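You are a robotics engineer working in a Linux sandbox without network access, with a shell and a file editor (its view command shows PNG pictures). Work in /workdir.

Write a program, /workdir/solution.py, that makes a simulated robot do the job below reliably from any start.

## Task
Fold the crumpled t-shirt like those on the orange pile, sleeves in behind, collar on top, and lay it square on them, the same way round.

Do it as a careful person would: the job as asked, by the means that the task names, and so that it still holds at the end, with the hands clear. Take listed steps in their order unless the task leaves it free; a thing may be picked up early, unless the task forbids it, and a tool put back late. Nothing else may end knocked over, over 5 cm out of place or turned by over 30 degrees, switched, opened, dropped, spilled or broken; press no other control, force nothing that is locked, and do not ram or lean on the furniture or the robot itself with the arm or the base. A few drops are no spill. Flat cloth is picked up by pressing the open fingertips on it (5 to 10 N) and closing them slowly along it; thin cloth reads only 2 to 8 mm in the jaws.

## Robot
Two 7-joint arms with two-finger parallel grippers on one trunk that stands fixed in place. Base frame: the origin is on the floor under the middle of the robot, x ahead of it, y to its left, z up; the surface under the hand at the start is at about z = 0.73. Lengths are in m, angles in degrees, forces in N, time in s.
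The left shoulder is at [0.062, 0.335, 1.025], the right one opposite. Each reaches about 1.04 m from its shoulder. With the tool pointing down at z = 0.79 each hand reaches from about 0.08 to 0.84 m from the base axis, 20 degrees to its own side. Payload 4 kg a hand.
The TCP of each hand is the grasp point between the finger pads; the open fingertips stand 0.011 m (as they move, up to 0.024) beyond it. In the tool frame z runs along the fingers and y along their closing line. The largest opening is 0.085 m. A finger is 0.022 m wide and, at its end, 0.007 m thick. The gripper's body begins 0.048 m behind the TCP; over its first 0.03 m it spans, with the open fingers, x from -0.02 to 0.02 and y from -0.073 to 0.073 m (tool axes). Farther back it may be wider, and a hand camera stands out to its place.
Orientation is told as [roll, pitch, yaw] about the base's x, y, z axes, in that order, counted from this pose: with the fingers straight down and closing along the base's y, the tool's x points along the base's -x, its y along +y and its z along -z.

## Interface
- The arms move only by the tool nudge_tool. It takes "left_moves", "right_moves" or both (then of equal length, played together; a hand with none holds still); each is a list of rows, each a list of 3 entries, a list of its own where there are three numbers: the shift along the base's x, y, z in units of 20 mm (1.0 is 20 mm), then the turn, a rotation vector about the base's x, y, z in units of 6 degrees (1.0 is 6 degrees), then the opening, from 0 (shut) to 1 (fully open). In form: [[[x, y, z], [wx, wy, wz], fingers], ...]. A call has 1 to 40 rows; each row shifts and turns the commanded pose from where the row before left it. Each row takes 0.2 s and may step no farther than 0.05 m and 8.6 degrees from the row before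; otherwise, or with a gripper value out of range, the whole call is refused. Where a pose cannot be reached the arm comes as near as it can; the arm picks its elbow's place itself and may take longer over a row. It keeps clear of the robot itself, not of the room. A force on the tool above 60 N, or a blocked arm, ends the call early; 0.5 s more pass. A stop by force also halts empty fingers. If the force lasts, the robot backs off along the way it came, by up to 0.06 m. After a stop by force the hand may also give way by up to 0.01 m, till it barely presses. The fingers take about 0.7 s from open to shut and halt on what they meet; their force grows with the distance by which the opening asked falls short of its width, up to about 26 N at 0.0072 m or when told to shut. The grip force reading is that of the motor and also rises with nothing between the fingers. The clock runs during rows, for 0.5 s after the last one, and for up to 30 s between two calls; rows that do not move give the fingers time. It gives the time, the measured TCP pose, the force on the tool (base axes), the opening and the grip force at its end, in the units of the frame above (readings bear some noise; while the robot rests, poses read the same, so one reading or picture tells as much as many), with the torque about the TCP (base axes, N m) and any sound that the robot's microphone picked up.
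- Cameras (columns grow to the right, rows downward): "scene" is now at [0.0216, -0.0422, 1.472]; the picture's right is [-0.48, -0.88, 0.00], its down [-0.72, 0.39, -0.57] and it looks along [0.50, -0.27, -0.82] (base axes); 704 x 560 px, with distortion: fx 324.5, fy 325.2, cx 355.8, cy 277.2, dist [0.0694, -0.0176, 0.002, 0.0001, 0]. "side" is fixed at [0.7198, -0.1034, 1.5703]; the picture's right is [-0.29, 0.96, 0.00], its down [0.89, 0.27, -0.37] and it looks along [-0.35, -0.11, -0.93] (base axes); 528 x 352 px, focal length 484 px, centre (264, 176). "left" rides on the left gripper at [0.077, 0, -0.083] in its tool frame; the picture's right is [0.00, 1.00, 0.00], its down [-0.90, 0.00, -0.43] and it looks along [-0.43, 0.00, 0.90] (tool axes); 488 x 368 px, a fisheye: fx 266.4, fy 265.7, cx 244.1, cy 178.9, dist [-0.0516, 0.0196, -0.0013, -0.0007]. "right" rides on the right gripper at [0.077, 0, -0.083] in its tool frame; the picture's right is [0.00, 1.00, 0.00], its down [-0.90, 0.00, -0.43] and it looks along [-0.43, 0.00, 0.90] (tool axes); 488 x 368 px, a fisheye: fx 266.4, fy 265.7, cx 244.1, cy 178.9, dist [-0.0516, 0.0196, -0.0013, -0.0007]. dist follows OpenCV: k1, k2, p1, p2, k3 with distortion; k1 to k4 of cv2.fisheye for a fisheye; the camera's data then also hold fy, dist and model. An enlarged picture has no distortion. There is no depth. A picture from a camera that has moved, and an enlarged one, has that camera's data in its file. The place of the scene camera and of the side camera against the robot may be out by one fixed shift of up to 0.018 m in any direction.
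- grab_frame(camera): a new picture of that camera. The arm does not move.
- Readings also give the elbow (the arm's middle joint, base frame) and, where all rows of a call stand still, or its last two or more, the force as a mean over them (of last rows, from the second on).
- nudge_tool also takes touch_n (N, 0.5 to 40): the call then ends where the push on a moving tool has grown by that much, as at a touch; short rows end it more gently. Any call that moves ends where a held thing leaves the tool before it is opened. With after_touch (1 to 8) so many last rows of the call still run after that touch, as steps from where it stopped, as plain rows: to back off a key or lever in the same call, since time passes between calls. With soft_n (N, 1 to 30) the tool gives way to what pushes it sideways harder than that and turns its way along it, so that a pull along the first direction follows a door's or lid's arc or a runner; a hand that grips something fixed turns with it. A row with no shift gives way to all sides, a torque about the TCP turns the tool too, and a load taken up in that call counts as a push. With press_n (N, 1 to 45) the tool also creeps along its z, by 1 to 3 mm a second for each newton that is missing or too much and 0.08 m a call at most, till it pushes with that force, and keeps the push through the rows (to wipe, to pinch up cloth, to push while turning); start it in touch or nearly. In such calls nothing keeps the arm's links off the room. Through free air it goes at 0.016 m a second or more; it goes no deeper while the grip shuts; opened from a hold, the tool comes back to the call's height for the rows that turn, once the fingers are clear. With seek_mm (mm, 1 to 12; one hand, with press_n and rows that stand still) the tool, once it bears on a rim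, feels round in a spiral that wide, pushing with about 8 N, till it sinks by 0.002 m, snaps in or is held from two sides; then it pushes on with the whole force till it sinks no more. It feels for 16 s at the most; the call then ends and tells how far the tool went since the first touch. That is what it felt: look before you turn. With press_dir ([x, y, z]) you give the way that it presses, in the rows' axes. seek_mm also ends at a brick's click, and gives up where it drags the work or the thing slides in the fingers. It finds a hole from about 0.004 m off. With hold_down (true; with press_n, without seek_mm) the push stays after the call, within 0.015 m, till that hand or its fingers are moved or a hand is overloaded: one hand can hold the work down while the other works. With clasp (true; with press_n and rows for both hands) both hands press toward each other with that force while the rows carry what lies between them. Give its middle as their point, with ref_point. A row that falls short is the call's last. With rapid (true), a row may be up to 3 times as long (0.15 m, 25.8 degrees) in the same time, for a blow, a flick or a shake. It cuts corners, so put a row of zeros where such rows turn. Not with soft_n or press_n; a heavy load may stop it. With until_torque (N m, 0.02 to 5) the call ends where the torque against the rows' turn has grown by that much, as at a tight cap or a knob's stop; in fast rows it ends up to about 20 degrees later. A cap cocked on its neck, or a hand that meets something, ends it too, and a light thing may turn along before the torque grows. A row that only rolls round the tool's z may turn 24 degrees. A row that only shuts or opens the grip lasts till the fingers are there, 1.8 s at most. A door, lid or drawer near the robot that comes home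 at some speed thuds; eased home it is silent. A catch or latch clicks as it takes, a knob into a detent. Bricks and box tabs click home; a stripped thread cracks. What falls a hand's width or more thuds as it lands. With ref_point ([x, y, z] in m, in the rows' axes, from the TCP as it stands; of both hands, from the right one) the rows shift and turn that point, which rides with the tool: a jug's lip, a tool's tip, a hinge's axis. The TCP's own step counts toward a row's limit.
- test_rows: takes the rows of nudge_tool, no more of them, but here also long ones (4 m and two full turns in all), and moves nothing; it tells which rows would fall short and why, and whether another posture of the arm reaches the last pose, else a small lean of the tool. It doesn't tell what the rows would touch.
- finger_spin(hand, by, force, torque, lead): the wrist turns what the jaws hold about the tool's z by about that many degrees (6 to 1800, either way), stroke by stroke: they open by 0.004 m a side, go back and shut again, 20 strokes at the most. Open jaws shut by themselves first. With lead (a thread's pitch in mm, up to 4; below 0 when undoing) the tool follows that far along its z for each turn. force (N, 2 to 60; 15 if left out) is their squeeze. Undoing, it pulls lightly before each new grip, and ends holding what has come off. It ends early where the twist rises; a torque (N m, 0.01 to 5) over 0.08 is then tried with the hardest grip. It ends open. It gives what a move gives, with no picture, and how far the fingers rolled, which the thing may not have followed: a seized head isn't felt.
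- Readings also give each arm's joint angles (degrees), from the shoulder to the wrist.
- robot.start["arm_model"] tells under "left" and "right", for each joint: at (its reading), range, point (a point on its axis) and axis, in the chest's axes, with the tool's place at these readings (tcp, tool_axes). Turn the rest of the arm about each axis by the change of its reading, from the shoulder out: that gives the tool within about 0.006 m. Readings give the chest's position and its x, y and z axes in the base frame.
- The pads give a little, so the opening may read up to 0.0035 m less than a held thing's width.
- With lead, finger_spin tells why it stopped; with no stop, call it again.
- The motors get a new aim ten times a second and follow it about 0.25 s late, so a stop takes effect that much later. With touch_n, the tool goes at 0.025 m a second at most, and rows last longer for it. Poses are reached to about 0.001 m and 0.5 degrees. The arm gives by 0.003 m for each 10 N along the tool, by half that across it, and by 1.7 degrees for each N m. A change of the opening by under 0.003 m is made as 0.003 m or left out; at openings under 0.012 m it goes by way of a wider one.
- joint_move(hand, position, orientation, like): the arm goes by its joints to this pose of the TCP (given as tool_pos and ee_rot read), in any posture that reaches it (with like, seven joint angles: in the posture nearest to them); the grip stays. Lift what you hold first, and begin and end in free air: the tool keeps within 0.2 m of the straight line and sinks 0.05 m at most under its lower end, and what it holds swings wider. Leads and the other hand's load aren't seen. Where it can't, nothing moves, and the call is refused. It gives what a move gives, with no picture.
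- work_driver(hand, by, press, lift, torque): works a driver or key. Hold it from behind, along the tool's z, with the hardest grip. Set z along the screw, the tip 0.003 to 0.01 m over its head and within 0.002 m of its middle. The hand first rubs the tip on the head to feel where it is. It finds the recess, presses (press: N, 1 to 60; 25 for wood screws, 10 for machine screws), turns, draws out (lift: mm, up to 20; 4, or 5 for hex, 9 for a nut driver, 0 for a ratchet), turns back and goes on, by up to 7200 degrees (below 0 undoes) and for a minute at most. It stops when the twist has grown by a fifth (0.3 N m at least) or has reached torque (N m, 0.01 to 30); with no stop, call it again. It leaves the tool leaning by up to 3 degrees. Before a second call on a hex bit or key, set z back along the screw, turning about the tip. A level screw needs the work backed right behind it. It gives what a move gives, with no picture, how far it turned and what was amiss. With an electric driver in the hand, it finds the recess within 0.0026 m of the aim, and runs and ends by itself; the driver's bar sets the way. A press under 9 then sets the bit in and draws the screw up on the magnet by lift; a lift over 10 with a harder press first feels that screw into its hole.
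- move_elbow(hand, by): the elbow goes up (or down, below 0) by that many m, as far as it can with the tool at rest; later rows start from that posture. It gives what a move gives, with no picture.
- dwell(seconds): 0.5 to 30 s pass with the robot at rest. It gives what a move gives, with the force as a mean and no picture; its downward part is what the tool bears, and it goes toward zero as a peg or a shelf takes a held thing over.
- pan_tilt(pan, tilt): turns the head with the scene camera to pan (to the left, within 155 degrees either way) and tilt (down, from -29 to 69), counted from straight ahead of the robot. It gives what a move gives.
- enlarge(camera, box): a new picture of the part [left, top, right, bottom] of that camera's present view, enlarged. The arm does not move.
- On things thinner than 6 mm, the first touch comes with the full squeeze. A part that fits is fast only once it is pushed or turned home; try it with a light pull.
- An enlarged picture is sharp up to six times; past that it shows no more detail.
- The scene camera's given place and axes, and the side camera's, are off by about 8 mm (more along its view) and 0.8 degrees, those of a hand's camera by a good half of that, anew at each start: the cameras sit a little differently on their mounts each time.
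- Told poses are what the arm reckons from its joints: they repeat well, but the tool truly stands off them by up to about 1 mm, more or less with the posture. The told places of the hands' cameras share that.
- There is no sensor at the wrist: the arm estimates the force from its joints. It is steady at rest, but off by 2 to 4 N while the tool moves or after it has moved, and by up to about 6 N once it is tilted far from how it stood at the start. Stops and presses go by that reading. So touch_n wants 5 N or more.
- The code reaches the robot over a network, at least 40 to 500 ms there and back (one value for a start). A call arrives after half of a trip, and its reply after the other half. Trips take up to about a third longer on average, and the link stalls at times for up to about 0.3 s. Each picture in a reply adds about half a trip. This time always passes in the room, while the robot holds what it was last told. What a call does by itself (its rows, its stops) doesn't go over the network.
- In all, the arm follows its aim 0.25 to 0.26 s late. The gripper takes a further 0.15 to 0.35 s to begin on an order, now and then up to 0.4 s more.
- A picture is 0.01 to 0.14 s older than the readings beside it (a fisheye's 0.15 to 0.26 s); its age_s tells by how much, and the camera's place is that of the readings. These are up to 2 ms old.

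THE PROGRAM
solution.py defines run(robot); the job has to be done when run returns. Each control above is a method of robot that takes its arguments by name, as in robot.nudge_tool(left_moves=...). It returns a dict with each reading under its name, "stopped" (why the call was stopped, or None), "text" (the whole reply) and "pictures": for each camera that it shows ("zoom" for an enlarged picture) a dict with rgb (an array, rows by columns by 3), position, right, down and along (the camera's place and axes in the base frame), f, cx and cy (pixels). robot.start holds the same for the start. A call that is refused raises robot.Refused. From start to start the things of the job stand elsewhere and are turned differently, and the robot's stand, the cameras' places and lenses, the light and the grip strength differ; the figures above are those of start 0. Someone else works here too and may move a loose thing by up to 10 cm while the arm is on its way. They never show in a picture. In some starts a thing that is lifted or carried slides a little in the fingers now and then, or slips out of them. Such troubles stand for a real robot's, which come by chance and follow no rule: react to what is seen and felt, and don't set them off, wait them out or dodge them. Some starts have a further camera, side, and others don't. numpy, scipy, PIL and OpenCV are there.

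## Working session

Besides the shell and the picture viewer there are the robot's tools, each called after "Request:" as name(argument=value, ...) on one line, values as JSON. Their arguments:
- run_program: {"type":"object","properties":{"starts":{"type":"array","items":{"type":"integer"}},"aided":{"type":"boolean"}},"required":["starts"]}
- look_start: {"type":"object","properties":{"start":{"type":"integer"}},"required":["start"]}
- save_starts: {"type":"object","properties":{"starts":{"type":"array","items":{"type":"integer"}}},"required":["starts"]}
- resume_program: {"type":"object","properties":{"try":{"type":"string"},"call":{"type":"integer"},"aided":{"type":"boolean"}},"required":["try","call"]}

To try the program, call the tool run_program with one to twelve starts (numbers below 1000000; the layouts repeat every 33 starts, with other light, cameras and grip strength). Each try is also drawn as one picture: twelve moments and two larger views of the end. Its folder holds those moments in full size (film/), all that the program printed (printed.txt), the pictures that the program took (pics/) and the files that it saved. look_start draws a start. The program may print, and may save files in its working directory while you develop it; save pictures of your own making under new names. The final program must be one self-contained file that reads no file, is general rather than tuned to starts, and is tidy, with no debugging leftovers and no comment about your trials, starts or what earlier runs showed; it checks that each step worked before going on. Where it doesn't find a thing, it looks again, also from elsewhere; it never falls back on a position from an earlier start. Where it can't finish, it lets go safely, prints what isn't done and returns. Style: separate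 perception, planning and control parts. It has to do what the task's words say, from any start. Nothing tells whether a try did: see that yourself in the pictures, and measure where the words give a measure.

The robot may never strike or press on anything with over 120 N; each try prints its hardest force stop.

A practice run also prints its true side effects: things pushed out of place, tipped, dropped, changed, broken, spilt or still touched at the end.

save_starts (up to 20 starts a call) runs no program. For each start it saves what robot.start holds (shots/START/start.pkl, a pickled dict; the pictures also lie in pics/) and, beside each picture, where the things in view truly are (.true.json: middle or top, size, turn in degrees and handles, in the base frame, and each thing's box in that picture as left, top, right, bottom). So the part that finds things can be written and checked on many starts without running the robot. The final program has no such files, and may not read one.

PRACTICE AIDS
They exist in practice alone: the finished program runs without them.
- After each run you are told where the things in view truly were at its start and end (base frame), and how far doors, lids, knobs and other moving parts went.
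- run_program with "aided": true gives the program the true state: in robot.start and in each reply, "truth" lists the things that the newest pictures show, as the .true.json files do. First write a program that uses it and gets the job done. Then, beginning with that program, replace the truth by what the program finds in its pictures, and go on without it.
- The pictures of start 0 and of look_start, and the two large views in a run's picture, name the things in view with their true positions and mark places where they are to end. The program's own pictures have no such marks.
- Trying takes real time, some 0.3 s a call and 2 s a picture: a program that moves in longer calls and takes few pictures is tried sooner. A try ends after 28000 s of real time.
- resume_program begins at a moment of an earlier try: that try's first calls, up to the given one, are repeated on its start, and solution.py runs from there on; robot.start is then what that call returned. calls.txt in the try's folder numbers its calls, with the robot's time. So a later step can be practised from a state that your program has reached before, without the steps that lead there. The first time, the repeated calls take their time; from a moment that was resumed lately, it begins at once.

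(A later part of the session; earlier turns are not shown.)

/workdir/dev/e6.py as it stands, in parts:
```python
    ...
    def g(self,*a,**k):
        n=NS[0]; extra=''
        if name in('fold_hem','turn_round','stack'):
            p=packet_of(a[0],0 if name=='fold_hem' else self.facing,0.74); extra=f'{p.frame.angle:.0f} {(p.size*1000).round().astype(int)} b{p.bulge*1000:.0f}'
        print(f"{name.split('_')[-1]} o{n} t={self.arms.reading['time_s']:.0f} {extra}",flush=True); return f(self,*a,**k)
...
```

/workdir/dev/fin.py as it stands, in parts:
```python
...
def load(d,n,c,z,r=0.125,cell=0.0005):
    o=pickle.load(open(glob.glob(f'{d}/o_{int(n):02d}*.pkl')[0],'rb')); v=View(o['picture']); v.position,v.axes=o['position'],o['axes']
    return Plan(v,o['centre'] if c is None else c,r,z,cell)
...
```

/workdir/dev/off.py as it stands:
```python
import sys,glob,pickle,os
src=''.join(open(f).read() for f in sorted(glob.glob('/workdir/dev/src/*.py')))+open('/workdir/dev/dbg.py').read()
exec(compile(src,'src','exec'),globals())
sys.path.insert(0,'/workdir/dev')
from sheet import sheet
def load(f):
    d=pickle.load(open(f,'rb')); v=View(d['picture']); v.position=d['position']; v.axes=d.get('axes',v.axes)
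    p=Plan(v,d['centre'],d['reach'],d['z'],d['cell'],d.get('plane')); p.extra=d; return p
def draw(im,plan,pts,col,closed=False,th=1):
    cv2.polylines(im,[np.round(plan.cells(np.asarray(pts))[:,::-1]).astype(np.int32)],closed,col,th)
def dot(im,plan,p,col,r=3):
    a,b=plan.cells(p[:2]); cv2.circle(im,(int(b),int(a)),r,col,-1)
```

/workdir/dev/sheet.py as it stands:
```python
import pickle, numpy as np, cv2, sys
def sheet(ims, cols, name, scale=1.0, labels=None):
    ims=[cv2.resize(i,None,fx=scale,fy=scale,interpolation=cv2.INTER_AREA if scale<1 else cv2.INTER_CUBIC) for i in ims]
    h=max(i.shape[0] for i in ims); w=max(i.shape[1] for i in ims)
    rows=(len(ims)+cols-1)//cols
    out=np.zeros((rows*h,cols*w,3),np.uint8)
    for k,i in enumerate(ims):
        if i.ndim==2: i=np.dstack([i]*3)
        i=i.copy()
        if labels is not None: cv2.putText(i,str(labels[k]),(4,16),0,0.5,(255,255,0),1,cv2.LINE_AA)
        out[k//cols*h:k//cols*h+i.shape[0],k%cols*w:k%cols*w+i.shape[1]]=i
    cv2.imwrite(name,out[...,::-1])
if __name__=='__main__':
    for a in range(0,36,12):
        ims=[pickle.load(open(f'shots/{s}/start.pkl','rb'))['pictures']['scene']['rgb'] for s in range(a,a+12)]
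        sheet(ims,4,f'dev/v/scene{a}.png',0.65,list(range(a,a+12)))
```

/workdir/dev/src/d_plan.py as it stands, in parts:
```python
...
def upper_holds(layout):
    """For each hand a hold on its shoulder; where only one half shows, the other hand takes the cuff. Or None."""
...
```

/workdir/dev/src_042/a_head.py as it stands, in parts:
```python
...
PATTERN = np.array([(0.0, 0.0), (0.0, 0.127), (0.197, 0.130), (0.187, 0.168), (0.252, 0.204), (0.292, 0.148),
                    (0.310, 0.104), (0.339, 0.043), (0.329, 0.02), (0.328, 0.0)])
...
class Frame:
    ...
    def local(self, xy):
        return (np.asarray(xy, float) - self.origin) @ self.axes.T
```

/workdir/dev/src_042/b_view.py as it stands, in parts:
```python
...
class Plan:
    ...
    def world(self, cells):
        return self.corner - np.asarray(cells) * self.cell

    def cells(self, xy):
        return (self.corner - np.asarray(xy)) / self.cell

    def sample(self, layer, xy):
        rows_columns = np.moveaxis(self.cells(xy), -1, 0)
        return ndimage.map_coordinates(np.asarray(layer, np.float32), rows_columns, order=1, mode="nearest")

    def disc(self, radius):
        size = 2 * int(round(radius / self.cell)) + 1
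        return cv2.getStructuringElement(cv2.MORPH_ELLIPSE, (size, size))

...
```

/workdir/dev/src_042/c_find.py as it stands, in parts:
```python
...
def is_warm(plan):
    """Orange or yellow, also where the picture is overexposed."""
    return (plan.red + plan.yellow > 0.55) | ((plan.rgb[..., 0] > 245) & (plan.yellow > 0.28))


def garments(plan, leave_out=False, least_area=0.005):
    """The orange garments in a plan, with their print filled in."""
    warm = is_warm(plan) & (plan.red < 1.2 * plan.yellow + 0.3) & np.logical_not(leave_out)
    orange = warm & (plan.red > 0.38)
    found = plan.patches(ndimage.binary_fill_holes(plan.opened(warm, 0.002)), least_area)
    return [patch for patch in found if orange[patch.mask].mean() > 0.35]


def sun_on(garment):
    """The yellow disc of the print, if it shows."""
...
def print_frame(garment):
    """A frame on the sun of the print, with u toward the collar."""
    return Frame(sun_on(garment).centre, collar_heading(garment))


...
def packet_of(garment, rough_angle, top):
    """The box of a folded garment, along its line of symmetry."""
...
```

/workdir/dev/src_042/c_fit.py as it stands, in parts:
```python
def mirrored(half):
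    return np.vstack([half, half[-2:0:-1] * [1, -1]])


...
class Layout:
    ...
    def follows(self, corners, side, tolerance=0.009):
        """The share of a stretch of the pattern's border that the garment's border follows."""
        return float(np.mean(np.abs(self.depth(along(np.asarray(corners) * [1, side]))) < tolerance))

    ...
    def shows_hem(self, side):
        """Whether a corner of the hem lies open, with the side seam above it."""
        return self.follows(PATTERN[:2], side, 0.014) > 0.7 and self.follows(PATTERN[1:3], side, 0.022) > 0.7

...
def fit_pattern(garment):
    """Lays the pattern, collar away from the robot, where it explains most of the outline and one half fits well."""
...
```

Request:
run_program(starts=[224,204,222,198,226,206,209,199])

```text
start 224: the program ran to its end; ended at 359 s after 154 calls; force stops 0; side effects: none; picture: runs/043_start224/film.png
truly, at the start (base frame, m): crumpled t-shirt middle [0.704, -0.289, 0.75], its own corners (two of the hem, then the upper outer ends) [[0.786, -0.369, 0.732], [0.674, -0.322, 0.731], [0.688, -0.224, 0.731], [0.783, -0.277, 0.737]], the middle of its top edge [0.735, -0.324, 0.742], 26% lying open; folded orange t-shirt middle [0.71, -0.536, 0.78], turned -90.0 degrees; folded orange t-shirt middle [0.715, -0.532, 0.76], turned -89.0 degrees; folded orange t-shirt middle [0.708, -0.54, 0.74], turned -91.0 degrees; red peg middle [0.62, 0.187, 0.774], turned -90.0 degrees; red peg middle [0.66, 0.187, 0.774], turned -90.0 degrees
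truly, at the end (base frame, m): crumpled t-shirt middle [0.7, -0.533, 0.803], its own corners (two of the hem, then the upper outer ends) [[0.786, -0.477, 0.797], [0.783, -0.587, 0.799], [0.716, -0.507, 0.802], [0.723, -0.561, 0.803]], the middle of its top edge [0.786, -0.536, 0.794], 27% lying open; safety goggles middle [0.2, 0.73, 0.757], turned -80.0 degrees; red peg middle [0.62, 0.187, 0.774], turned -90.0 degrees
diagonal o5 t=66 
shoulders o9 t=110 
hem o10 t=140 
side o11 t=157 
side o12 t=188 
hem o13 t=212 1 [355 142] b4
round o14 t=240 2 [179 145] b2
stack o15 t=260 -182 [181 145] b1
Trying again, as a move was refused (row 27 steps farther than a row can; nothing moved).
stack o18 t=301 -182 [180 149] b2
laid o20 off [ -3 -11] 4.6 over 4
final o21 off [ 5 -4] 2.1 over 7
The shirt lies folded on the pile.

start 204: the program ran to its end; ended at 334 s after 139 calls; force stops 0; side effects: none; picture: runs/043_start204/film.png
truly, at the start (base frame, m): crumpled t-shirt middle [0.654, -0.254, 0.75], its own corners (two of the hem, then the upper outer ends) [[0.74, -0.329, 0.732], [0.625, -0.289, 0.731], [0.634, -0.19, 0.731], [0.732, -0.238, 0.737]], the middle of its top edge [0.687, -0.287, 0.742], 26% lying open; folded orange t-shirt middle [0.66, -0.536, 0.78], turned -90.0 degrees; folded orange t-shirt middle [0.666, -0.531, 0.76], turned -89.0 degrees; folded orange t-shirt middle [0.658, -0.54, 0.74], turned -91.0 degrees; red peg middle [0.57, 0.187, 0.774], turned -90.0 degrees; red peg middle [0.61, 0.187, 0.774], turned -90.0 degrees; red peg middle [0.65, 0.187, 0.774], turned -90.0 degrees; red peg middle [0.69, 0.187, 0.774], turned -90.0 degrees
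truly, at the end (base frame, m): crumpled t-shirt middle [0.647, -0.53, 0.804], its own corners (two of the hem, then the upper outer ends) [[0.733, -0.487, 0.797], [0.735, -0.567, 0.797], [0.662, -0.491, 0.798], [0.65, -0.548, 0.807]], the middle of its top edge [0.732, -0.526, 0.801], 26% lying open; red peg middle [0.57, 0.187, 0.774], turned -90.0 degrees; safety goggles middle [0.15, 0.73, 0.757], turned -80.0 degrees; red peg middle [0.61, 0.187, 0.774], turned -90.0 degrees
diagonal o6 t=67 
shoulders o10 t=116 
hem o11 t=146 
side o12 t=164 
side o13 t=195 
hem o14 t=220 2 [365 140] b9
round o15 t=250 -0 [183 151] b2
stack o16 t=270 -179 [184 149] b1
laid o18 off [-8 -3] 4.0 over 13
final o19 off [ 0 -1] 3.0 over 11
The shirt lies folded on the pile.

start 222: the program ran to its end; ended at 679 s after 272 calls; force stops 0; side effects: none; picture: runs/043_start222/film.png
truly, at the start (base frame, m): crumpled t-shirt middle [0.523, -0.087, 0.75], its own corners (two of the hem, then the upper outer ends) [[0.571, -0.191, 0.732], [0.483, -0.107, 0.731], [0.531, -0.021, 0.731], [0.601, -0.105, 0.737]], the middle of its top edge [0.539, -0.131, 0.742], 26% lying open; folded orange t-shirt middle [0.56, -0.336, 0.78], turned -90.0 degrees; folded orange t-shirt middle [0.566, -0.331, 0.76], turned -89.0 degrees; folded orange t-shirt middle [0.558, -0.34, 0.74], turned -91.0 degrees; red peg middle [0.47, 0.387, 0.774], turned -90.0 degrees
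truly, at the end (base frame, m): crumpled t-shirt middle [0.632, 0.018, 0.734], its own corners (two of the hem, then the upper outer ends) [[0.452, -0.106, 0.741], [0.462, 0.139, 0.74], [0.737, 0.166, 0.755], [0.714, -0.179, 0.732]], the middle of its top edge [0.781, 0.021, 0.732], 92% lying open; red peg middle [0.47, 0.387, 0.774], turned -90.0 degrees; red peg middle [0.51, 0.387, 0.774], turned -90.0 degrees; folded orange t-shirt middle [0.56, -0.336, 0.78], turned -90.0 degrees; red peg middle [0.55, 0.387, 0.774], turned -90.0 degrees; folded orange t-shirt middle [0.565, -0.331, 0.76], turned -89.0 degrees; folded orange t-shirt middle [0.558, -0.34, 0.74], turned -91.0 degrees; red peg middle [0.59, 0.387, 0.774], turned -90.0 degrees; red peg middle [0.63, 0.387, 0.774], turned -90.0 degrees; red peg middle [0.67, 0.387, 0.774], turned -90.0 degrees
diagonal o5 t=65 
shoulders o9 t=112 
hem o10 t=151 
side o11 t=167 
side o12 t=193 
hem o13 t=230 2 [353 143] b4
round o14 t=256 4 [176 144] b5
stack o15 t=276 -180 [173 145] b2
   STOP 299.0 stopped in row 34 (right hand): the arm was blocked (upper arm on something outside); the commanded 
Trying again, as a carry was cut short (stopped in row 34 (right hand): the arm was blocked (upper arm on something outside); the commanded pose is now the measured one).
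stack o18 t=329 -180 [176 145] b6
   STOP 351.4 stopped in row 35 (right hand): the arm was blocked (upper arm on something outside); the commanded 
Trying again, as a carry was cut short (stopped in row 35 (right hand): the arm was blocked (upper arm on something outside); the commanded pose is now the measured one).
   STOP 352.0 stopped in row 1 (right hand): the arm was blocked (upper arm on something outside); the commanded p
diagonal o22 t=383 
shoulders o26 t=437 
shoulders o27 t=469 
diagonal o28 t=505 
shoulders o32 t=559 
diagonal o33 t=592 
shoulders o37 t=640 
Not done: the shirt does not lie folded on the pile.

start 198: the program ran to its end; ended at 352 s after 136 calls; force stops 0; side effects: none; picture: runs/043_start198/film.png
truly, at the start (base frame, m): crumpled t-shirt middle [0.604, -0.153, 0.75], its own corners (two of the hem, then the upper outer ends) [[0.652, -0.257, 0.732], [0.564, -0.174, 0.731], [0.611, -0.087, 0.731], [0.682, -0.17, 0.737]], the middle of its top edge [0.62, -0.197, 0.742], 27% lying open; folded orange t-shirt middle [0.61, -0.436, 0.78], turned -90.0 degrees; folded orange t-shirt middle [0.615, -0.432, 0.76], turned -89.0 degrees; folded orange t-shirt middle [0.608, -0.44, 0.74], turned -91.0 degrees; red peg middle [0.52, 0.287, 0.774], turned -90.0 degrees; red peg middle [0.56, 0.287, 0.774], turned -90.0 degrees; red peg middle [0.6, 0.287, 0.774], turned -90.0 degrees
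truly, at the end (base frame, m): crumpled t-shirt middle [0.601, -0.433, 0.804], its own corners (two of the hem, then the upper outer ends) [[0.688, -0.385, 0.799], [0.677, -0.469, 0.797], [0.624, -0.387, 0.8], [0.626, -0.46, 0.805]], the middle of its top edge [0.684, -0.427, 0.8], 27% lying open; red peg middle [0.52, 0.287, 0.774], turned -90.0 degrees; red peg middle [0.56, 0.287, 0.774], turned -90.0 degrees; red peg middle [0.6, 0.287, 0.774], turned -90.0 degrees; folded orange t-shirt middle [0.61, -0.436, 0.78], turned -90.0 degrees; folded orange t-shirt middle [0.615, -0.432, 0.76], turned -89.0 degrees; folded orange t-shirt middle [0.608, -0.44, 0.74], turned -91.0 degrees; red peg middle [0.64, 0.287, 0.774], turned -90.0 degrees
diagonal o5 t=69 
shoulders o9 t=123 
hem o10 t=159 
side o11 t=176 
side o12 t=212 
hem o13 t=238 3 [354 140] b10
round o14 t=268 2 [175 145] b7
stack o15 t=288 -180 [177 145] b2
laid o17 off [0 2] -0.5 over 10
final o18 off [4 1] -1.0 over 9
The shirt lies folded on the pile.

start 226: the program ran to its end; ended at 355 s after 142 calls; force stops 0; side effects: none; picture: runs/043_start226/film.png
truly, at the start (base frame, m): crumpled t-shirt middle [0.632, -0.199, 0.75], its own corners (two of the hem, then the upper outer ends) [[0.679, -0.304, 0.732], [0.591, -0.219, 0.731], [0.641, -0.133, 0.731], [0.709, -0.217, 0.737]], the middle of its top edge [0.648, -0.243, 0.742], 26% lying open; folded orange t-shirt middle [0.66, -0.486, 0.78], turned -90.0 degrees; folded orange t-shirt middle [0.665, -0.482, 0.76], turned -89.0 degrees; folded orange t-shirt middle [0.658, -0.49, 0.74], turned -91.0 degrees; red peg middle [0.57, 0.237, 0.774], turned -90.0 degrees; red peg middle [0.61, 0.237, 0.774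], turned -90.0 degrees; red peg middle [0.65, 0.237, 0.774], turned -90.0 degrees; red peg middle [0.69, 0.237, 0.774], turned -90.0 degrees
truly, at the end (base frame, m): crumpled t-shirt middle [0.65, -0.482, 0.804], its own corners (two of the hem, then the upper outer ends) [[0.739, -0.422, 0.801], [0.737, -0.528, 0.799], [0.669, -0.443, 0.799], [0.664, -0.503, 0.807]], the middle of its top edge [0.732, -0.478, 0.8], 26% lying open; red peg middle [0.57, 0.237, 0.774], turned -90.0 degrees; red peg middle [0.61, 0.237, 0.774], turned -90.0 degrees; red peg middle [0.65, 0.237, 0.774], turned -90.0 degrees; folded orange t-shirt middle [0.66, -0.486, 0.78], turned -90.0 degrees
diagonal o7 t=70 
shoulders o11 t=133 
hem o12 t=174 
side o13 t=191 
side o14 t=220 
hem o15 t=244 -0 [351 138] b7
round o16 t=273 0 [176 145] b3
stack o17 t=293 -176 [176 143] b5
laid o19 off [-8 -6] -3.6 over 11
final o20 off [ 4 -3] 3.0 over 11
The shirt lies folded on the pile.

start 206: the program ran to its end; ended at 350 s after 139 calls; force stops 0; side effects: none; picture: runs/043_start206/film.png
truly, at the start (base frame, m): crumpled t-shirt middle [0.571, -0.248, 0.75], its own corners (two of the hem, then the upper outer ends) [[0.612, -0.355, 0.732], [0.529, -0.265, 0.731], [0.583, -0.182, 0.731], [0.647, -0.27, 0.737]], the middle of its top edge [0.584, -0.293, 0.742], 26% lying open; folded orange t-shirt middle [0.56, -0.536, 0.78], turned -90.0 degrees; folded orange t-shirt middle [0.566, -0.531, 0.76], turned -89.0 degrees; folded orange t-shirt middle [0.558, -0.54, 0.74], turned -91.0 degrees; red peg middle [0.47, 0.187, 0.774], turned -90.0 degrees; red peg middle [0.51, 0.187, 0.774], turned -90.0 degrees; red peg middle [0.55, 0.187, 0.774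], turned -90.0 degrees; red peg middle [0.59, 0.187, 0.774], turned -90.0 degrees; red peg middle [0.63, 0.187, 0.774], turned -90.0 degrees; red peg middle [0.67, 0.187, 0.774], turned -90.0 degrees
truly, at the end (base frame, m): crumpled t-shirt middle [0.552, -0.535, 0.803], its own corners (two of the hem, then the upper outer ends) [[0.646, -0.492, 0.798], [0.628, -0.58, 0.799], [0.58, -0.503, 0.799], [0.563, -0.546, 0.8]], the middle of its top edge [0.635, -0.524, 0.796], 27% lying open; red peg middle [0.47, 0.187, 0.774], turned -90.0 degrees; red peg middle [0.51, 0.187, 0.774], turned -90.0 degrees; red peg middle [0.55, 0.187, 0.774], turned -90.0 degrees; folded orange t-shirt middle [0.56, -0.536, 0.78], turned -90.0 degrees; folded orange t-shirt middle [0.566, -0.531, 0.76], turned -89.0 degrees; folded orange t-shirt middle [0.558, -0.54, 0.74], turned -91.0 degrees; red peg middle [0.59, 0.187, 0.774], turned -90.0 degrees; red peg middle [0.63, 0.187, 0.774], turned -90.0 degrees
diagonal o6 t=72 
shoulders o10 t=129 
hem o11 t=159 
side o12 t=176 
side o13 t=211 
hem o14 t=235 2 [353 144] b6
round o15 t=266 3 [180 146] b5
stack o16 t=287 -179 [176 149] b3
laid o18 off [-3  9] 3.6 over 10
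final o19 off [3 5] -0.2 over 7
The shirt lies folded on the pile.

start 209: the program ran to its end; ended at 363 s after 144 calls; force stops 0; side effects: none; picture: runs/043_start209/film.png
truly, at the start (base frame, m): crumpled t-shirt middle [0.679, -0.123, 0.75], its own corners (two of the hem, then the upper outer ends) [[0.758, -0.206, 0.732], [0.647, -0.155, 0.731], [0.665, -0.058, 0.731], [0.758, -0.114, 0.737]], the middle of its top edge [0.709, -0.159, 0.742], 26% lying open; folded orange t-shirt middle [0.71, -0.386, 0.78], turned -90.0 degrees; folded orange t-shirt middle [0.716, -0.381, 0.76], turned -89.0 degrees; folded orange t-shirt middle [0.708, -0.39, 0.74], turned -91.0 degrees; red peg middle [0.62, 0.337, 0.774], turned -90.0 degrees; red peg middle [0.66, 0.337, 0.774], turned -90.0 degrees; red peg middle [0.7, 0.337, 0.774], turned -90.0 degrees; red peg middle [0.74, 0.337, 0.774], turned -90.0 degrees
truly, at the end (base frame, m): crumpled t-shirt middle [0.699, -0.381, 0.802], its own corners (two of the hem, then the upper outer ends) [[0.789, -0.326, 0.803], [0.781, -0.424, 0.797], [0.715, -0.336, 0.799], [0.723, -0.408, 0.803]], the middle of its top edge [0.785, -0.38, 0.798], 28% lying open; red peg middle [0.62, 0.337, 0.774], turned -90.0 degrees; red peg middle [0.66, 0.337, 0.774], turned -90.0 degrees
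diagonal o5 t=69 
   missed
shoulders o12 t=141 
hem o13 t=172 
side o14 t=190 
side o15 t=221 
hem o16 t=255 0 [359 147] b3
round o17 t=288 1 [179 149] b3
stack o18 t=310 -180 [179 149] b2
laid o20 off [-1 -3] -2.0 over 11
final o21 off [ 3 -1] -0.9 over 10
The shirt lies folded on the pile.

start 199: the program ran to its end; ended at 348 s after 147 calls; force stops 0; side effects: none; picture: runs/043_start199/film.png
truly, at the start (base frame, m): crumpled t-shirt middle [0.643, -0.061, 0.75], its own corners (two of the hem, then the upper outer ends) [[0.716, -0.15, 0.732], [0.609, -0.091, 0.731], [0.634, 0.005, 0.731], [0.722, -0.058, 0.737]], the middle of its top edge [0.67, -0.1, 0.742], 26% lying open; folded orange t-shirt middle [0.66, -0.336, 0.78], turned -90.0 degrees; folded orange t-shirt middle [0.666, -0.331, 0.76], turned -89.0 degrees; red peg middle [0.57, 0.387, 0.774], turned -90.0 degrees; red peg middle [0.61, 0.387, 0.774], turned -90.0 degrees; folded orange t-shirt middle [0.658, -0.34, 0.74], turned -91.0 degrees; red peg middle [0.65, 0.387, 0.774], turned -90.0 degrees; red peg middle [0.69, 0.387, 0.774], turned -90.0 degrees; red peg middle [0.73, 0.387, 0.774], turned -90.0 degrees; red peg middle [0.77, 0.387, 0.774], turned -90.0 degrees
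truly, at the end (base frame, m): crumpled t-shirt middle [0.647, -0.331, 0.807], its own corners (two of the hem, then the upper outer ends) [[0.728, -0.279, 0.798], [0.709, -0.359, 0.792], [0.663, -0.302, 0.799], [0.654, -0.341, 0.811]], the middle of its top edge [0.728, -0.339, 0.792], 24% lying open; red peg middle [0.57, 0.387, 0.774], turned -90.0 degrees; red peg middle [0.61, 0.387, 0.774], turned -90.0 degrees; folded orange t-shirt middle [0.66, -0.336, 0.78], turned -90.0 degrees; red peg middle [0.65, 0.387, 0.774], turned -90.0 degrees; folded orange t-shirt middle [0.666, -0.331, 0.76], turned -89.0 degrees; folded orange t-shirt middle [0.658, -0.34, 0.74], turned -91.0 degrees
diagonal o6 t=68 
   missed
shoulders o13 t=143 
hem o14 t=175 
side o15 t=190 
side o16 t=216 
hem o17 t=245 0 [348 136] b4
round o18 t=277 2 [170 137] b3
stack o19 t=297 -180 [169 137] b3
laid o21 off [ -2 -22] -6.0 over 12
final o22 off [ 9 -5] 1.1 over 10
The shirt lies folded on the pile.
```

```bash
cd /workdir && python3 dev/fin.py 043 320 6 laid,final; grep -n "blocked" runs/043_start222/log.txt | sed -E "s/ F \[[^]]*\]//g; s/\{[^}]*\} //g" | cut -c1-330
```

```text
198 laid far -2 near 3 left 7 right -2
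198 final far -0 near -0 left 7 right -2
199 laid far -12 near 6 left -5 right 6
199 final far -6 near 5 left -4 right -6
204 laid far -5 near 9 left 11 right -3
204 final far 1 near 4 left 9 right -3
206 laid far -3 near -1 left 7 right 6
206 final far -0 near -1 left 2 right 7
209 laid far -1 near 7 left 8 right -3
209 final far 1 near 4 left 8 right -1
224 laid far 1 near -2 left 2 right 2
224 final far 4 near -6 left 4 right 2
226 laid far -8 near 3 left 6 right 2
226 final far 3 near -3 left 9 right -2
87:299.0 L [0.5, -0.27, 0.85] yaw 80 q [52, 49, -2, 90, -3, -3, 50] el [0.26, 0.08, 1.3] gap 0.005 R [0.5, -0.38, 0.85] yaw 89 q [-7, 24, -3, 132, -53, -4, -32] el [0.23, -0.36, 1.41] gap 0.0061 stopped in row 34 (right hand): the arm was blocked (upper arm on something outside); the commanded pose is now the measured one
103:351.4 L [0.5, -0.27, 0.84] yaw 80 q [51, 49, -4, 90, -24, -5, 73] el [0.27, 0.09, 1.3] gap 0.0022 R [0.5, -0.39, 0.85] yaw 89 q [-9, 24, -3, 132, -49, -4, -35] el [0.23, -0.36, 1.41] gap 0.0022 stopped in row 35 (right hand): the arm was blocked (upper arm on something outside); the commanded pose is now the measured one
104:352.0 L [0.5, -0.27, 0.84] yaw 80 q [51, 49, -5, 90, -24, -5, 73] el [0.27, 0.09, 1.3] gap 0.0022 R [0.49, -0.4, 0.84] yaw 88 q [-9, 24, -2, 132, -49, -4, -35] el [0.23, -0.36, 1.41] gap 0.0022 stopped in row 1 (right hand): the arm was blocked (upper arm on something outside); the commanded pose is now the measured one
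```

View /workdir/dev/v/a.png

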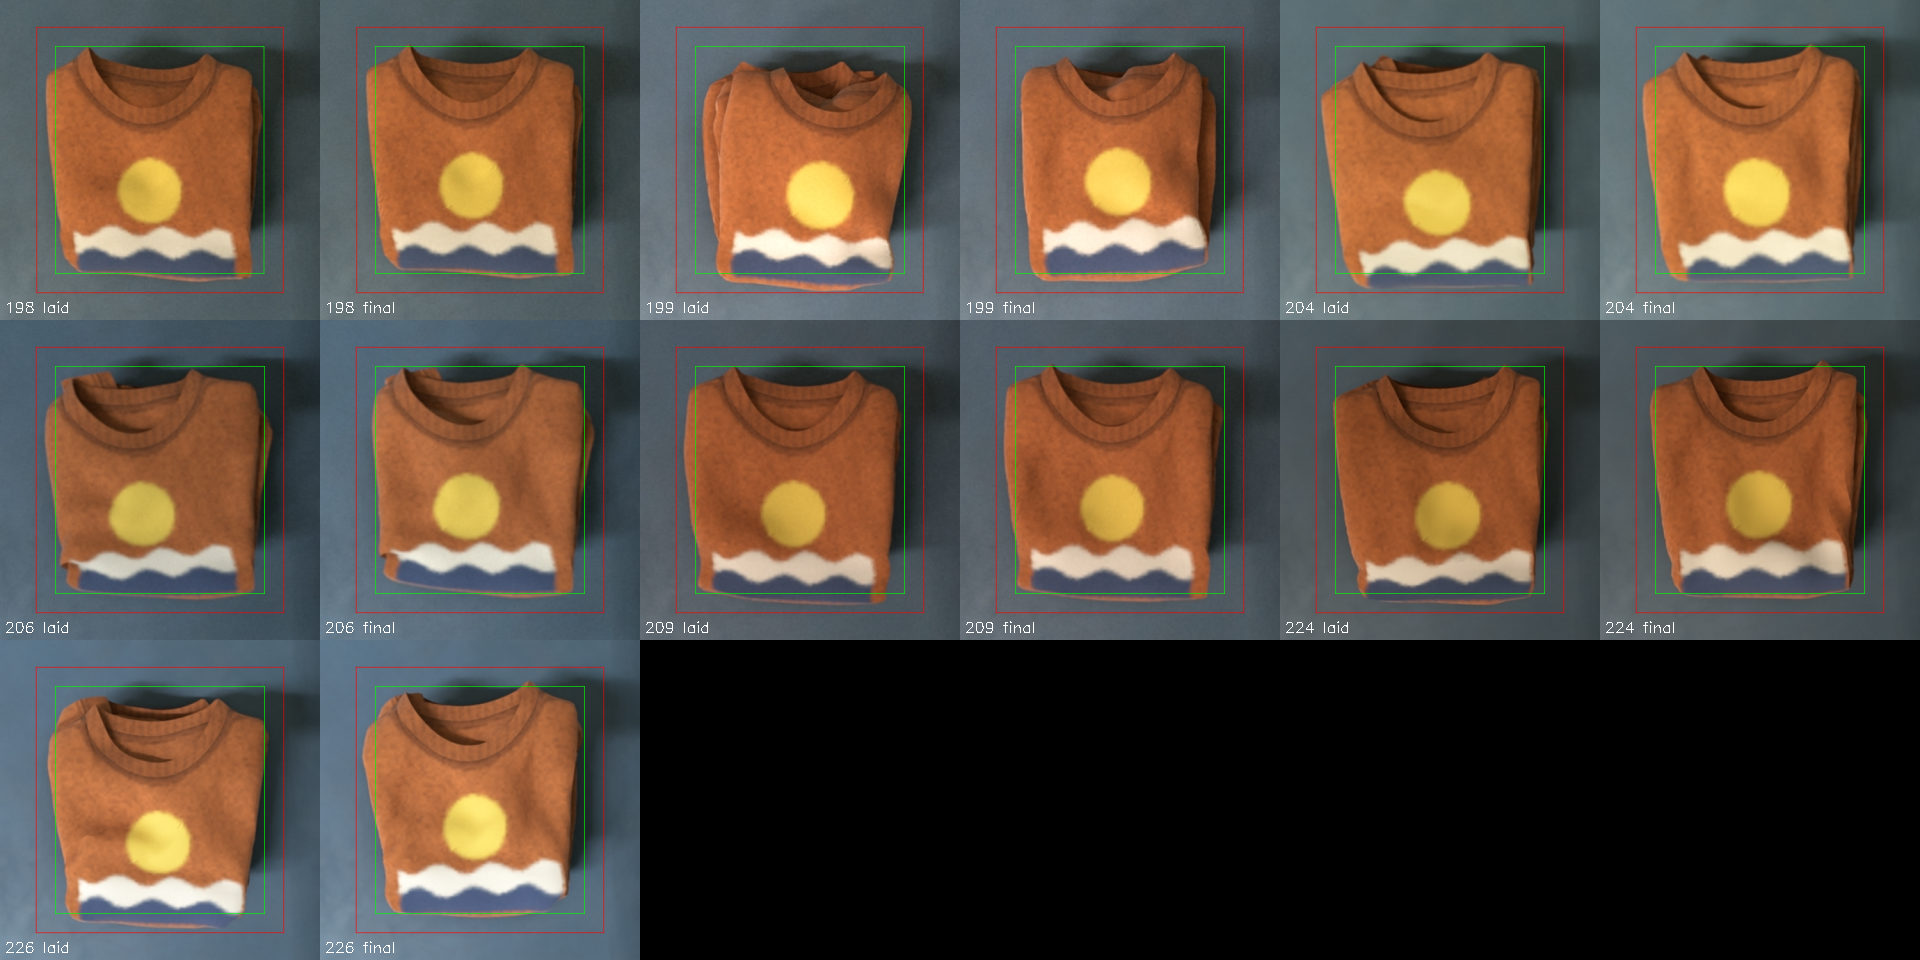

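```bash
cd /workdir && cp -r dev/src dev/src_043; for s in 198 199 204 206 209 224 226; do echo -n "$s "; grep -v swing runs/043_start$s/log.txt | grep -E "R \[[^]]*\] yaw (8[7-9]|9[0-1]) " | tail -4 | head -2 | sed -E "s/.* R //; s/ gap.*//" | tr '\n' '|'; echo; done; sed -n 80,86p runs/043_start222/log.txt | sed -E "s/ L .* R / R /; s/ F \[[^]]*\]//g; s/\{[^}]*\} //g"; cat dev/seq.py | head -20; python3 dev/seq.py 043 270 7 222:16-40
```

```text
198 [0.58, -0.07, 0.76] yaw 89 q [46, 59, 38, 74, -34, 60, -96] el [0.32, -0.07, 1.24]|[0.52, -0.49, 0.83] yaw 89 q [-36, 32, -18, 123, -75, -4, 7] el [0.24, -0.47, 1.38]|
199 [0.58, -0.03, 0.76] yaw 91 q [49, 61, 38, 71, -34, 61, -100] el [0.31, -0.06, 1.23]|[0.57, -0.39, 0.83] yaw 89 q [1, 32, 8, 119, -49, 3, -37] el [0.29, -0.33, 1.38]|
204 [0.6, -0.17, 0.76] yaw 91 q [38, 56, 37, 81, -33, 54, -83] el [0.34, -0.12, 1.26]|[0.57, -0.59, 0.83] yaw 89 q [-20, 38, 19, 107, -68, 23, 2] el [0.3, -0.42, 1.35]|
206 [0.59, -0.16, 0.76] yaw 91 q [39, 56, 38, 82, -34, 54, -83] el [0.34, -0.11, 1.26]|[0.48, -0.59, 0.83] yaw 88 q [-31, 32, 12, 122, -83, 20, 27] el [0.25, -0.45, 1.38]|
209 [0.59, -0.05, 0.76] yaw 90 q [47, 61, 38, 70, -33, 61, -98] el [0.32, -0.07, 1.22]|[0.62, -0.44, 0.83] yaw 88 q [-1, 37, 14, 109, -50, 11, -34] el [0.32, -0.34, 1.36]|
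224 [0.62, -0.17, 0.76] yaw 87 q [37, 59, 38, 76, -34, 58, -87] el [0.35, -0.12, 1.24]|[0.62, -0.59, 0.83] yaw 89 q [-13, 43, 25, 98, -61, 28, -11] el [0.34, -0.4, 1.33]|
226 [0.68, -0.09, 0.89] yaw 90 q [21, 54, 17, 52, -29, 75, -94] el [0.38, -0.22, 1.27]|[0.57, -0.53, 0.83] yaw 88 q [-18, 35, 10, 112, -66, 14, -4] el [0.29, -0.41, 1.37]|
274.0 R [0.55, 0.02, 0.89] yaw 174 q [40, 48, 10, 62, -8, 71, -37] el [0.3, -0.13, 1.31] gap 0.0853 
276.3 swing right True R [0.43, 0.01, 0.98] yaw 180 q [56, 21, 11, 97, 6, 50, -49] el [0.15, -0.21, 1.42]
280.0 swing right True R [0.48, -0.34, 1.0] yaw 180 q [6, 6, 8, 111, -3, 45, 4] el [0.11, -0.33, 1.44]
282.5 swing right True R [0.44, -0.2, 0.99] yaw 190 q [35, 16, 22, 99, -6, 67, -2] el [0.16, -0.27, 1.43]
285.9 R [0.59, -0.03, 0.83] yaw 90 q [49, 57, 40, 65, -30, 70, -102] el [0.3, -0.07, 1.25] gap 0.0382 
287.2 R [0.59, -0.03, 0.76] yaw 91 q [48, 62, 37, 68, -33, 62, -100] el [0.31, -0.06, 1.22] gap 0.0382 
290.8 R [0.59, -0.03, 0.76] yaw 91 q [48, 62, 37, 68, -33, 62, -100] el [0.31, -0.06, 1.22] gap 0.0068 
# seq.py run size cols start:first-last ... : the 'sq' looks of some starts (from o_04 on)
import sys,glob,cv2
sys.path.insert(0,'/workdir/dev')
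from sheet import sheet
size,cols=int(sys.argv[2]),int(sys.argv[3]); fs=[]
for it in sys.argv[4:]:
    s,_,r=it.partition(':'); a,_,b=(r or '5-999').partition('-'); b=b or a
    fs+=[(s,f) for f in sorted(glob.glob(f'/workdir/runs/{sys.argv[1]}_start{s}/o_*sq.png'),key=lambda f:int(f.split('/o_')[1][:-6])) if int(a)<=int(f.split('/o_')[1][:-6])<=int(b)]
ims=[cv2.resize(cv2.imread(f)[...,::-1],(size,size),interpolation=cv2.INTER_AREA) for _,f in fs]
for im,(s,f) in zip(ims,fs): cv2.putText(im,s+':'+f.split('/o_')[1][:-6],(40,size-8),0,0.6,(255,255,255),2)
sheet(ims,cols,'/workdir/dev/v/a.png',1)
```

View /workdir/dev/v/a.png

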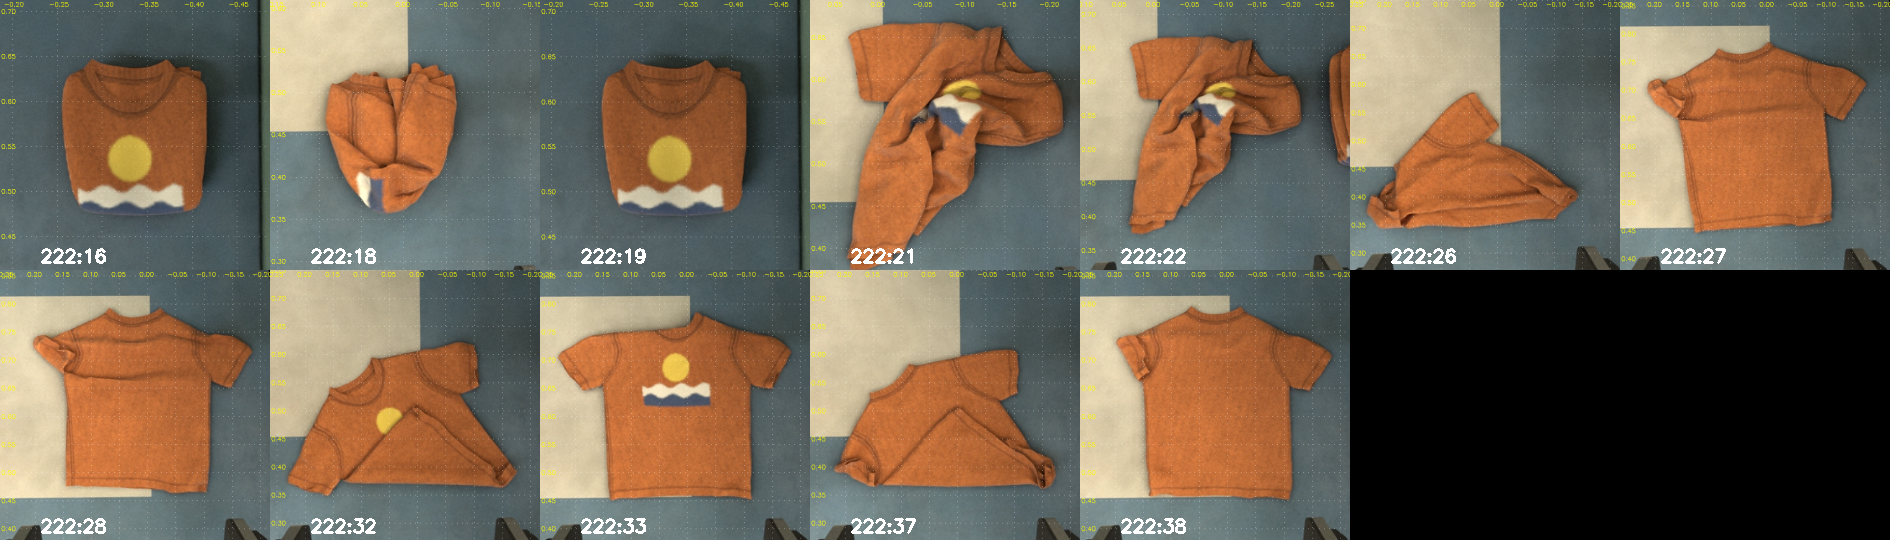

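```bash
cd /workdir && cat > /tmp/t3.py <<'E'
import sys; sys.argv=['x']; __name__='m'
exec(open('/workdir/dev/off.py').read())
import re
def creases(g):
    plan=g.plan; f=print_frame(g); uv=f.local(plan.grid)
    plain=plan.red>0.8*np.median(plan.red[g.mask])
    plain=cv2.erode((plain&g.mask).astype(np.uint8),plan.disc(0.004))>0
    zone=plain&(np.abs(uv[...,1])<0.055)&(uv[...,0]>-0.05)&(uv[...,0]<0.045)
    slope=ndimage.gaussian_gradient_magnitude(plan.light,0.0015/plan.cell)/plan.cell
    return np.percentile(slope[zone],99),slope*zone
ims=[]
for d in sorted(glob.glob('/workdir/runs/04[23]_*')):
    t=open(d+'/printed.txt').read()
    if 'final' not in t: continue
    n=int(re.findall(r'^laid o(\d+)',t,re.M)[-1]); out=[]
    for k in (n-1,n,n+1):
        p=load(glob.glob(f'{d}/o_{k:02d}*.pkl')[0]); g=max(garments(p),key=lambda g:g.area); r,im=creases(g); s=sun_on(g); f=print_frame(g)
        us=np.arange(-0.06,0,0.0005); w=np.mean([p.sample(~is_warm(p),f.world(np.c_[us,0*us+v])) for v in np.arange(-.04,.04,.002)],0)
        out.append(f'{r:5.1f} sun {s.area*1e6:.0f} gap {-us[w>0.5].max()*1000:.0f}')
    print(d[-12:],' | '.join(out))
E
python3 /tmp/t3.py
```

```text
042_start167  25.4 sun 1896 gap 33 |  30.3 sun 1771 gap 30 |  41.6 sun 1752 gap 30
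042_start171  27.4 sun 1870 gap 32 |  44.4 sun 1740 gap 22 |  41.5 sun 1751 gap 28
042_start173  19.2 sun 2060 gap 34 |  52.5 sun 1911 gap 29 |  52.9 sun 1940 gap 30
042_start179  28.8 sun 1856 gap 31 | 109.8 sun 1802 gap 26 | 130.1 sun 1801 gap 26
042_start183  31.0 sun 1855 gap 32 |  55.7 sun 1736 gap 29 |  50.0 sun 1821 gap 30
042_start184  32.0 sun 1833 gap 32 |  49.1 sun 1814 gap 29 |  48.0 sun 1874 gap 30
042_start189  30.7 sun 1771 gap 32 |  54.9 sun 895 gap 29 |  76.0 sun 1643 gap 25
042_start191  32.5 sun 1855 gap 31 |  52.5 sun 1646 gap 28 |  45.1 sun 1703 gap 28
043_start198  27.7 sun 1871 gap 33 |  28.4 sun 1834 gap 31 |  26.1 sun 1865 gap 32
043_start199  28.8 sun 1789 gap 32 |  31.2 sun 1975 gap 31 |  35.9 sun 1924 gap 32
043_start204  18.4 sun 2010 gap 34 |  23.5 sun 1923 gap 31 |  29.9 sun 2025 gap 33
043_start206  21.6 sun 1967 gap 32 |  27.7 sun 1944 gap 29 |  30.3 sun 2013 gap 30
043_start209  25.3 sun 1846 gap 33 |  29.9 sun 1815 gap 32 |  29.6 sun 1821 gap 32
043_start224  22.4 sun 1887 gap 33 |  25.9 sun 1895 gap 33 |  30.4 sun 1901 gap 33
043_start226  23.0 sun 1934 gap 32 |  45.5 sun 1807 gap 29 |  34.2 sun 1883 gap 30
```

```bash
cd /workdir && cat > /tmp/t4.py <<'E'
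import sys; sys.argv=['x']; __name__='m'
exec(open('/workdir/dev/off.py').read())
import re
ims=[]
for d in sorted(glob.glob('/workdir/runs/04[123]_*')):
    t=open(d+'/printed.txt').read(); L=re.findall(r'^(\w+) o(\d+) t=',t,re.M)
    for (a,_),(b,n) in zip(L,L[1:]):
        p=load(glob.glob(f'{d}/o_{int(n):02d}*.pkl')[0]); gs=garments(p)
        if not gs: continue
        g=max(gs,key=lambda g:g.area)
        if b in('stack','round'):
            k=packet_of(g,0,0.74); print(d[-3:],b[0],'%.2f'%(g.area/k.size.prod()),end='; ')
        if a=='shoulders' and (b!='hem'):
            lay=fit_pattern(g); im=p.rgb.copy()
            cv2.polylines(im,[p.cells(lay.frame.world(mirrored(PATTERN)))[:,::-1].astype(np.int32)],True,(0,255,0),1)
            H=upper_holds(lay)
            for h in (H or {}).values(): cv2.circle(im,tuple(int(x) for x in p.cells(h[0])[::-1]),5,(0,0,255),-1)
            cv2.putText(im,f"{d[-3:]}:{n} {b[:4]} hem{int(lay.shows_hem(1))}{int(lay.shows_hem(-1))} slv {lay.follows(PATTERN[2:6],1,0.014):.1f} {lay.follows(PATTERN[2:6],-1,0.014):.1f}",(4,510),0,0.8,(255,255,255),2)
            ims.append(cv2.resize(im,(300,300),interpolation=cv2.INTER_AREA))
sheet(ims,6,'/workdir/dev/v/a.png',1)
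E
python3 /tmp/t4.py
```

```text
134 r 0.90; 134 s 0.91; 138 r 0.92; 138 s 0.92; 140 r 0.94; 140 s 0.93; 146 r 0.94; 146 s 0.93; 150 r 0.94; 151 r 0.93; 151 s 0.93; 156 r 0.93; 156 s 0.94; 158 r 0.94; 158 s 0.93; 167 r 0.93; 167 s 0.94; 171 r 0.89; 171 s 0.91; 173 r 0.91; 173 s 0.95; 179 r 0.92; 179 s 0.93; 183 r 0.94; 183 s 0.94; 184 r 0.91; 184 s 0.90; 189 r 0.94; 189 s 0.93; 191 r 0.89; 191 s 0.91; 198 r 0.93; 198 s 0.94; 199 r 0.93; 199 s 0.95; 204 r 0.91; 204 s 0.92; 206 r 0.92; 206 s 0.93; 209 r 0.93; 209 s 0.93; 222 r 0.94; 222 s 0.96; 222 s 0.80; 224 r 0.94; 224 s 0.94; 224 s 0.96; 226 r 0.91; 226 s 0.92; 
```

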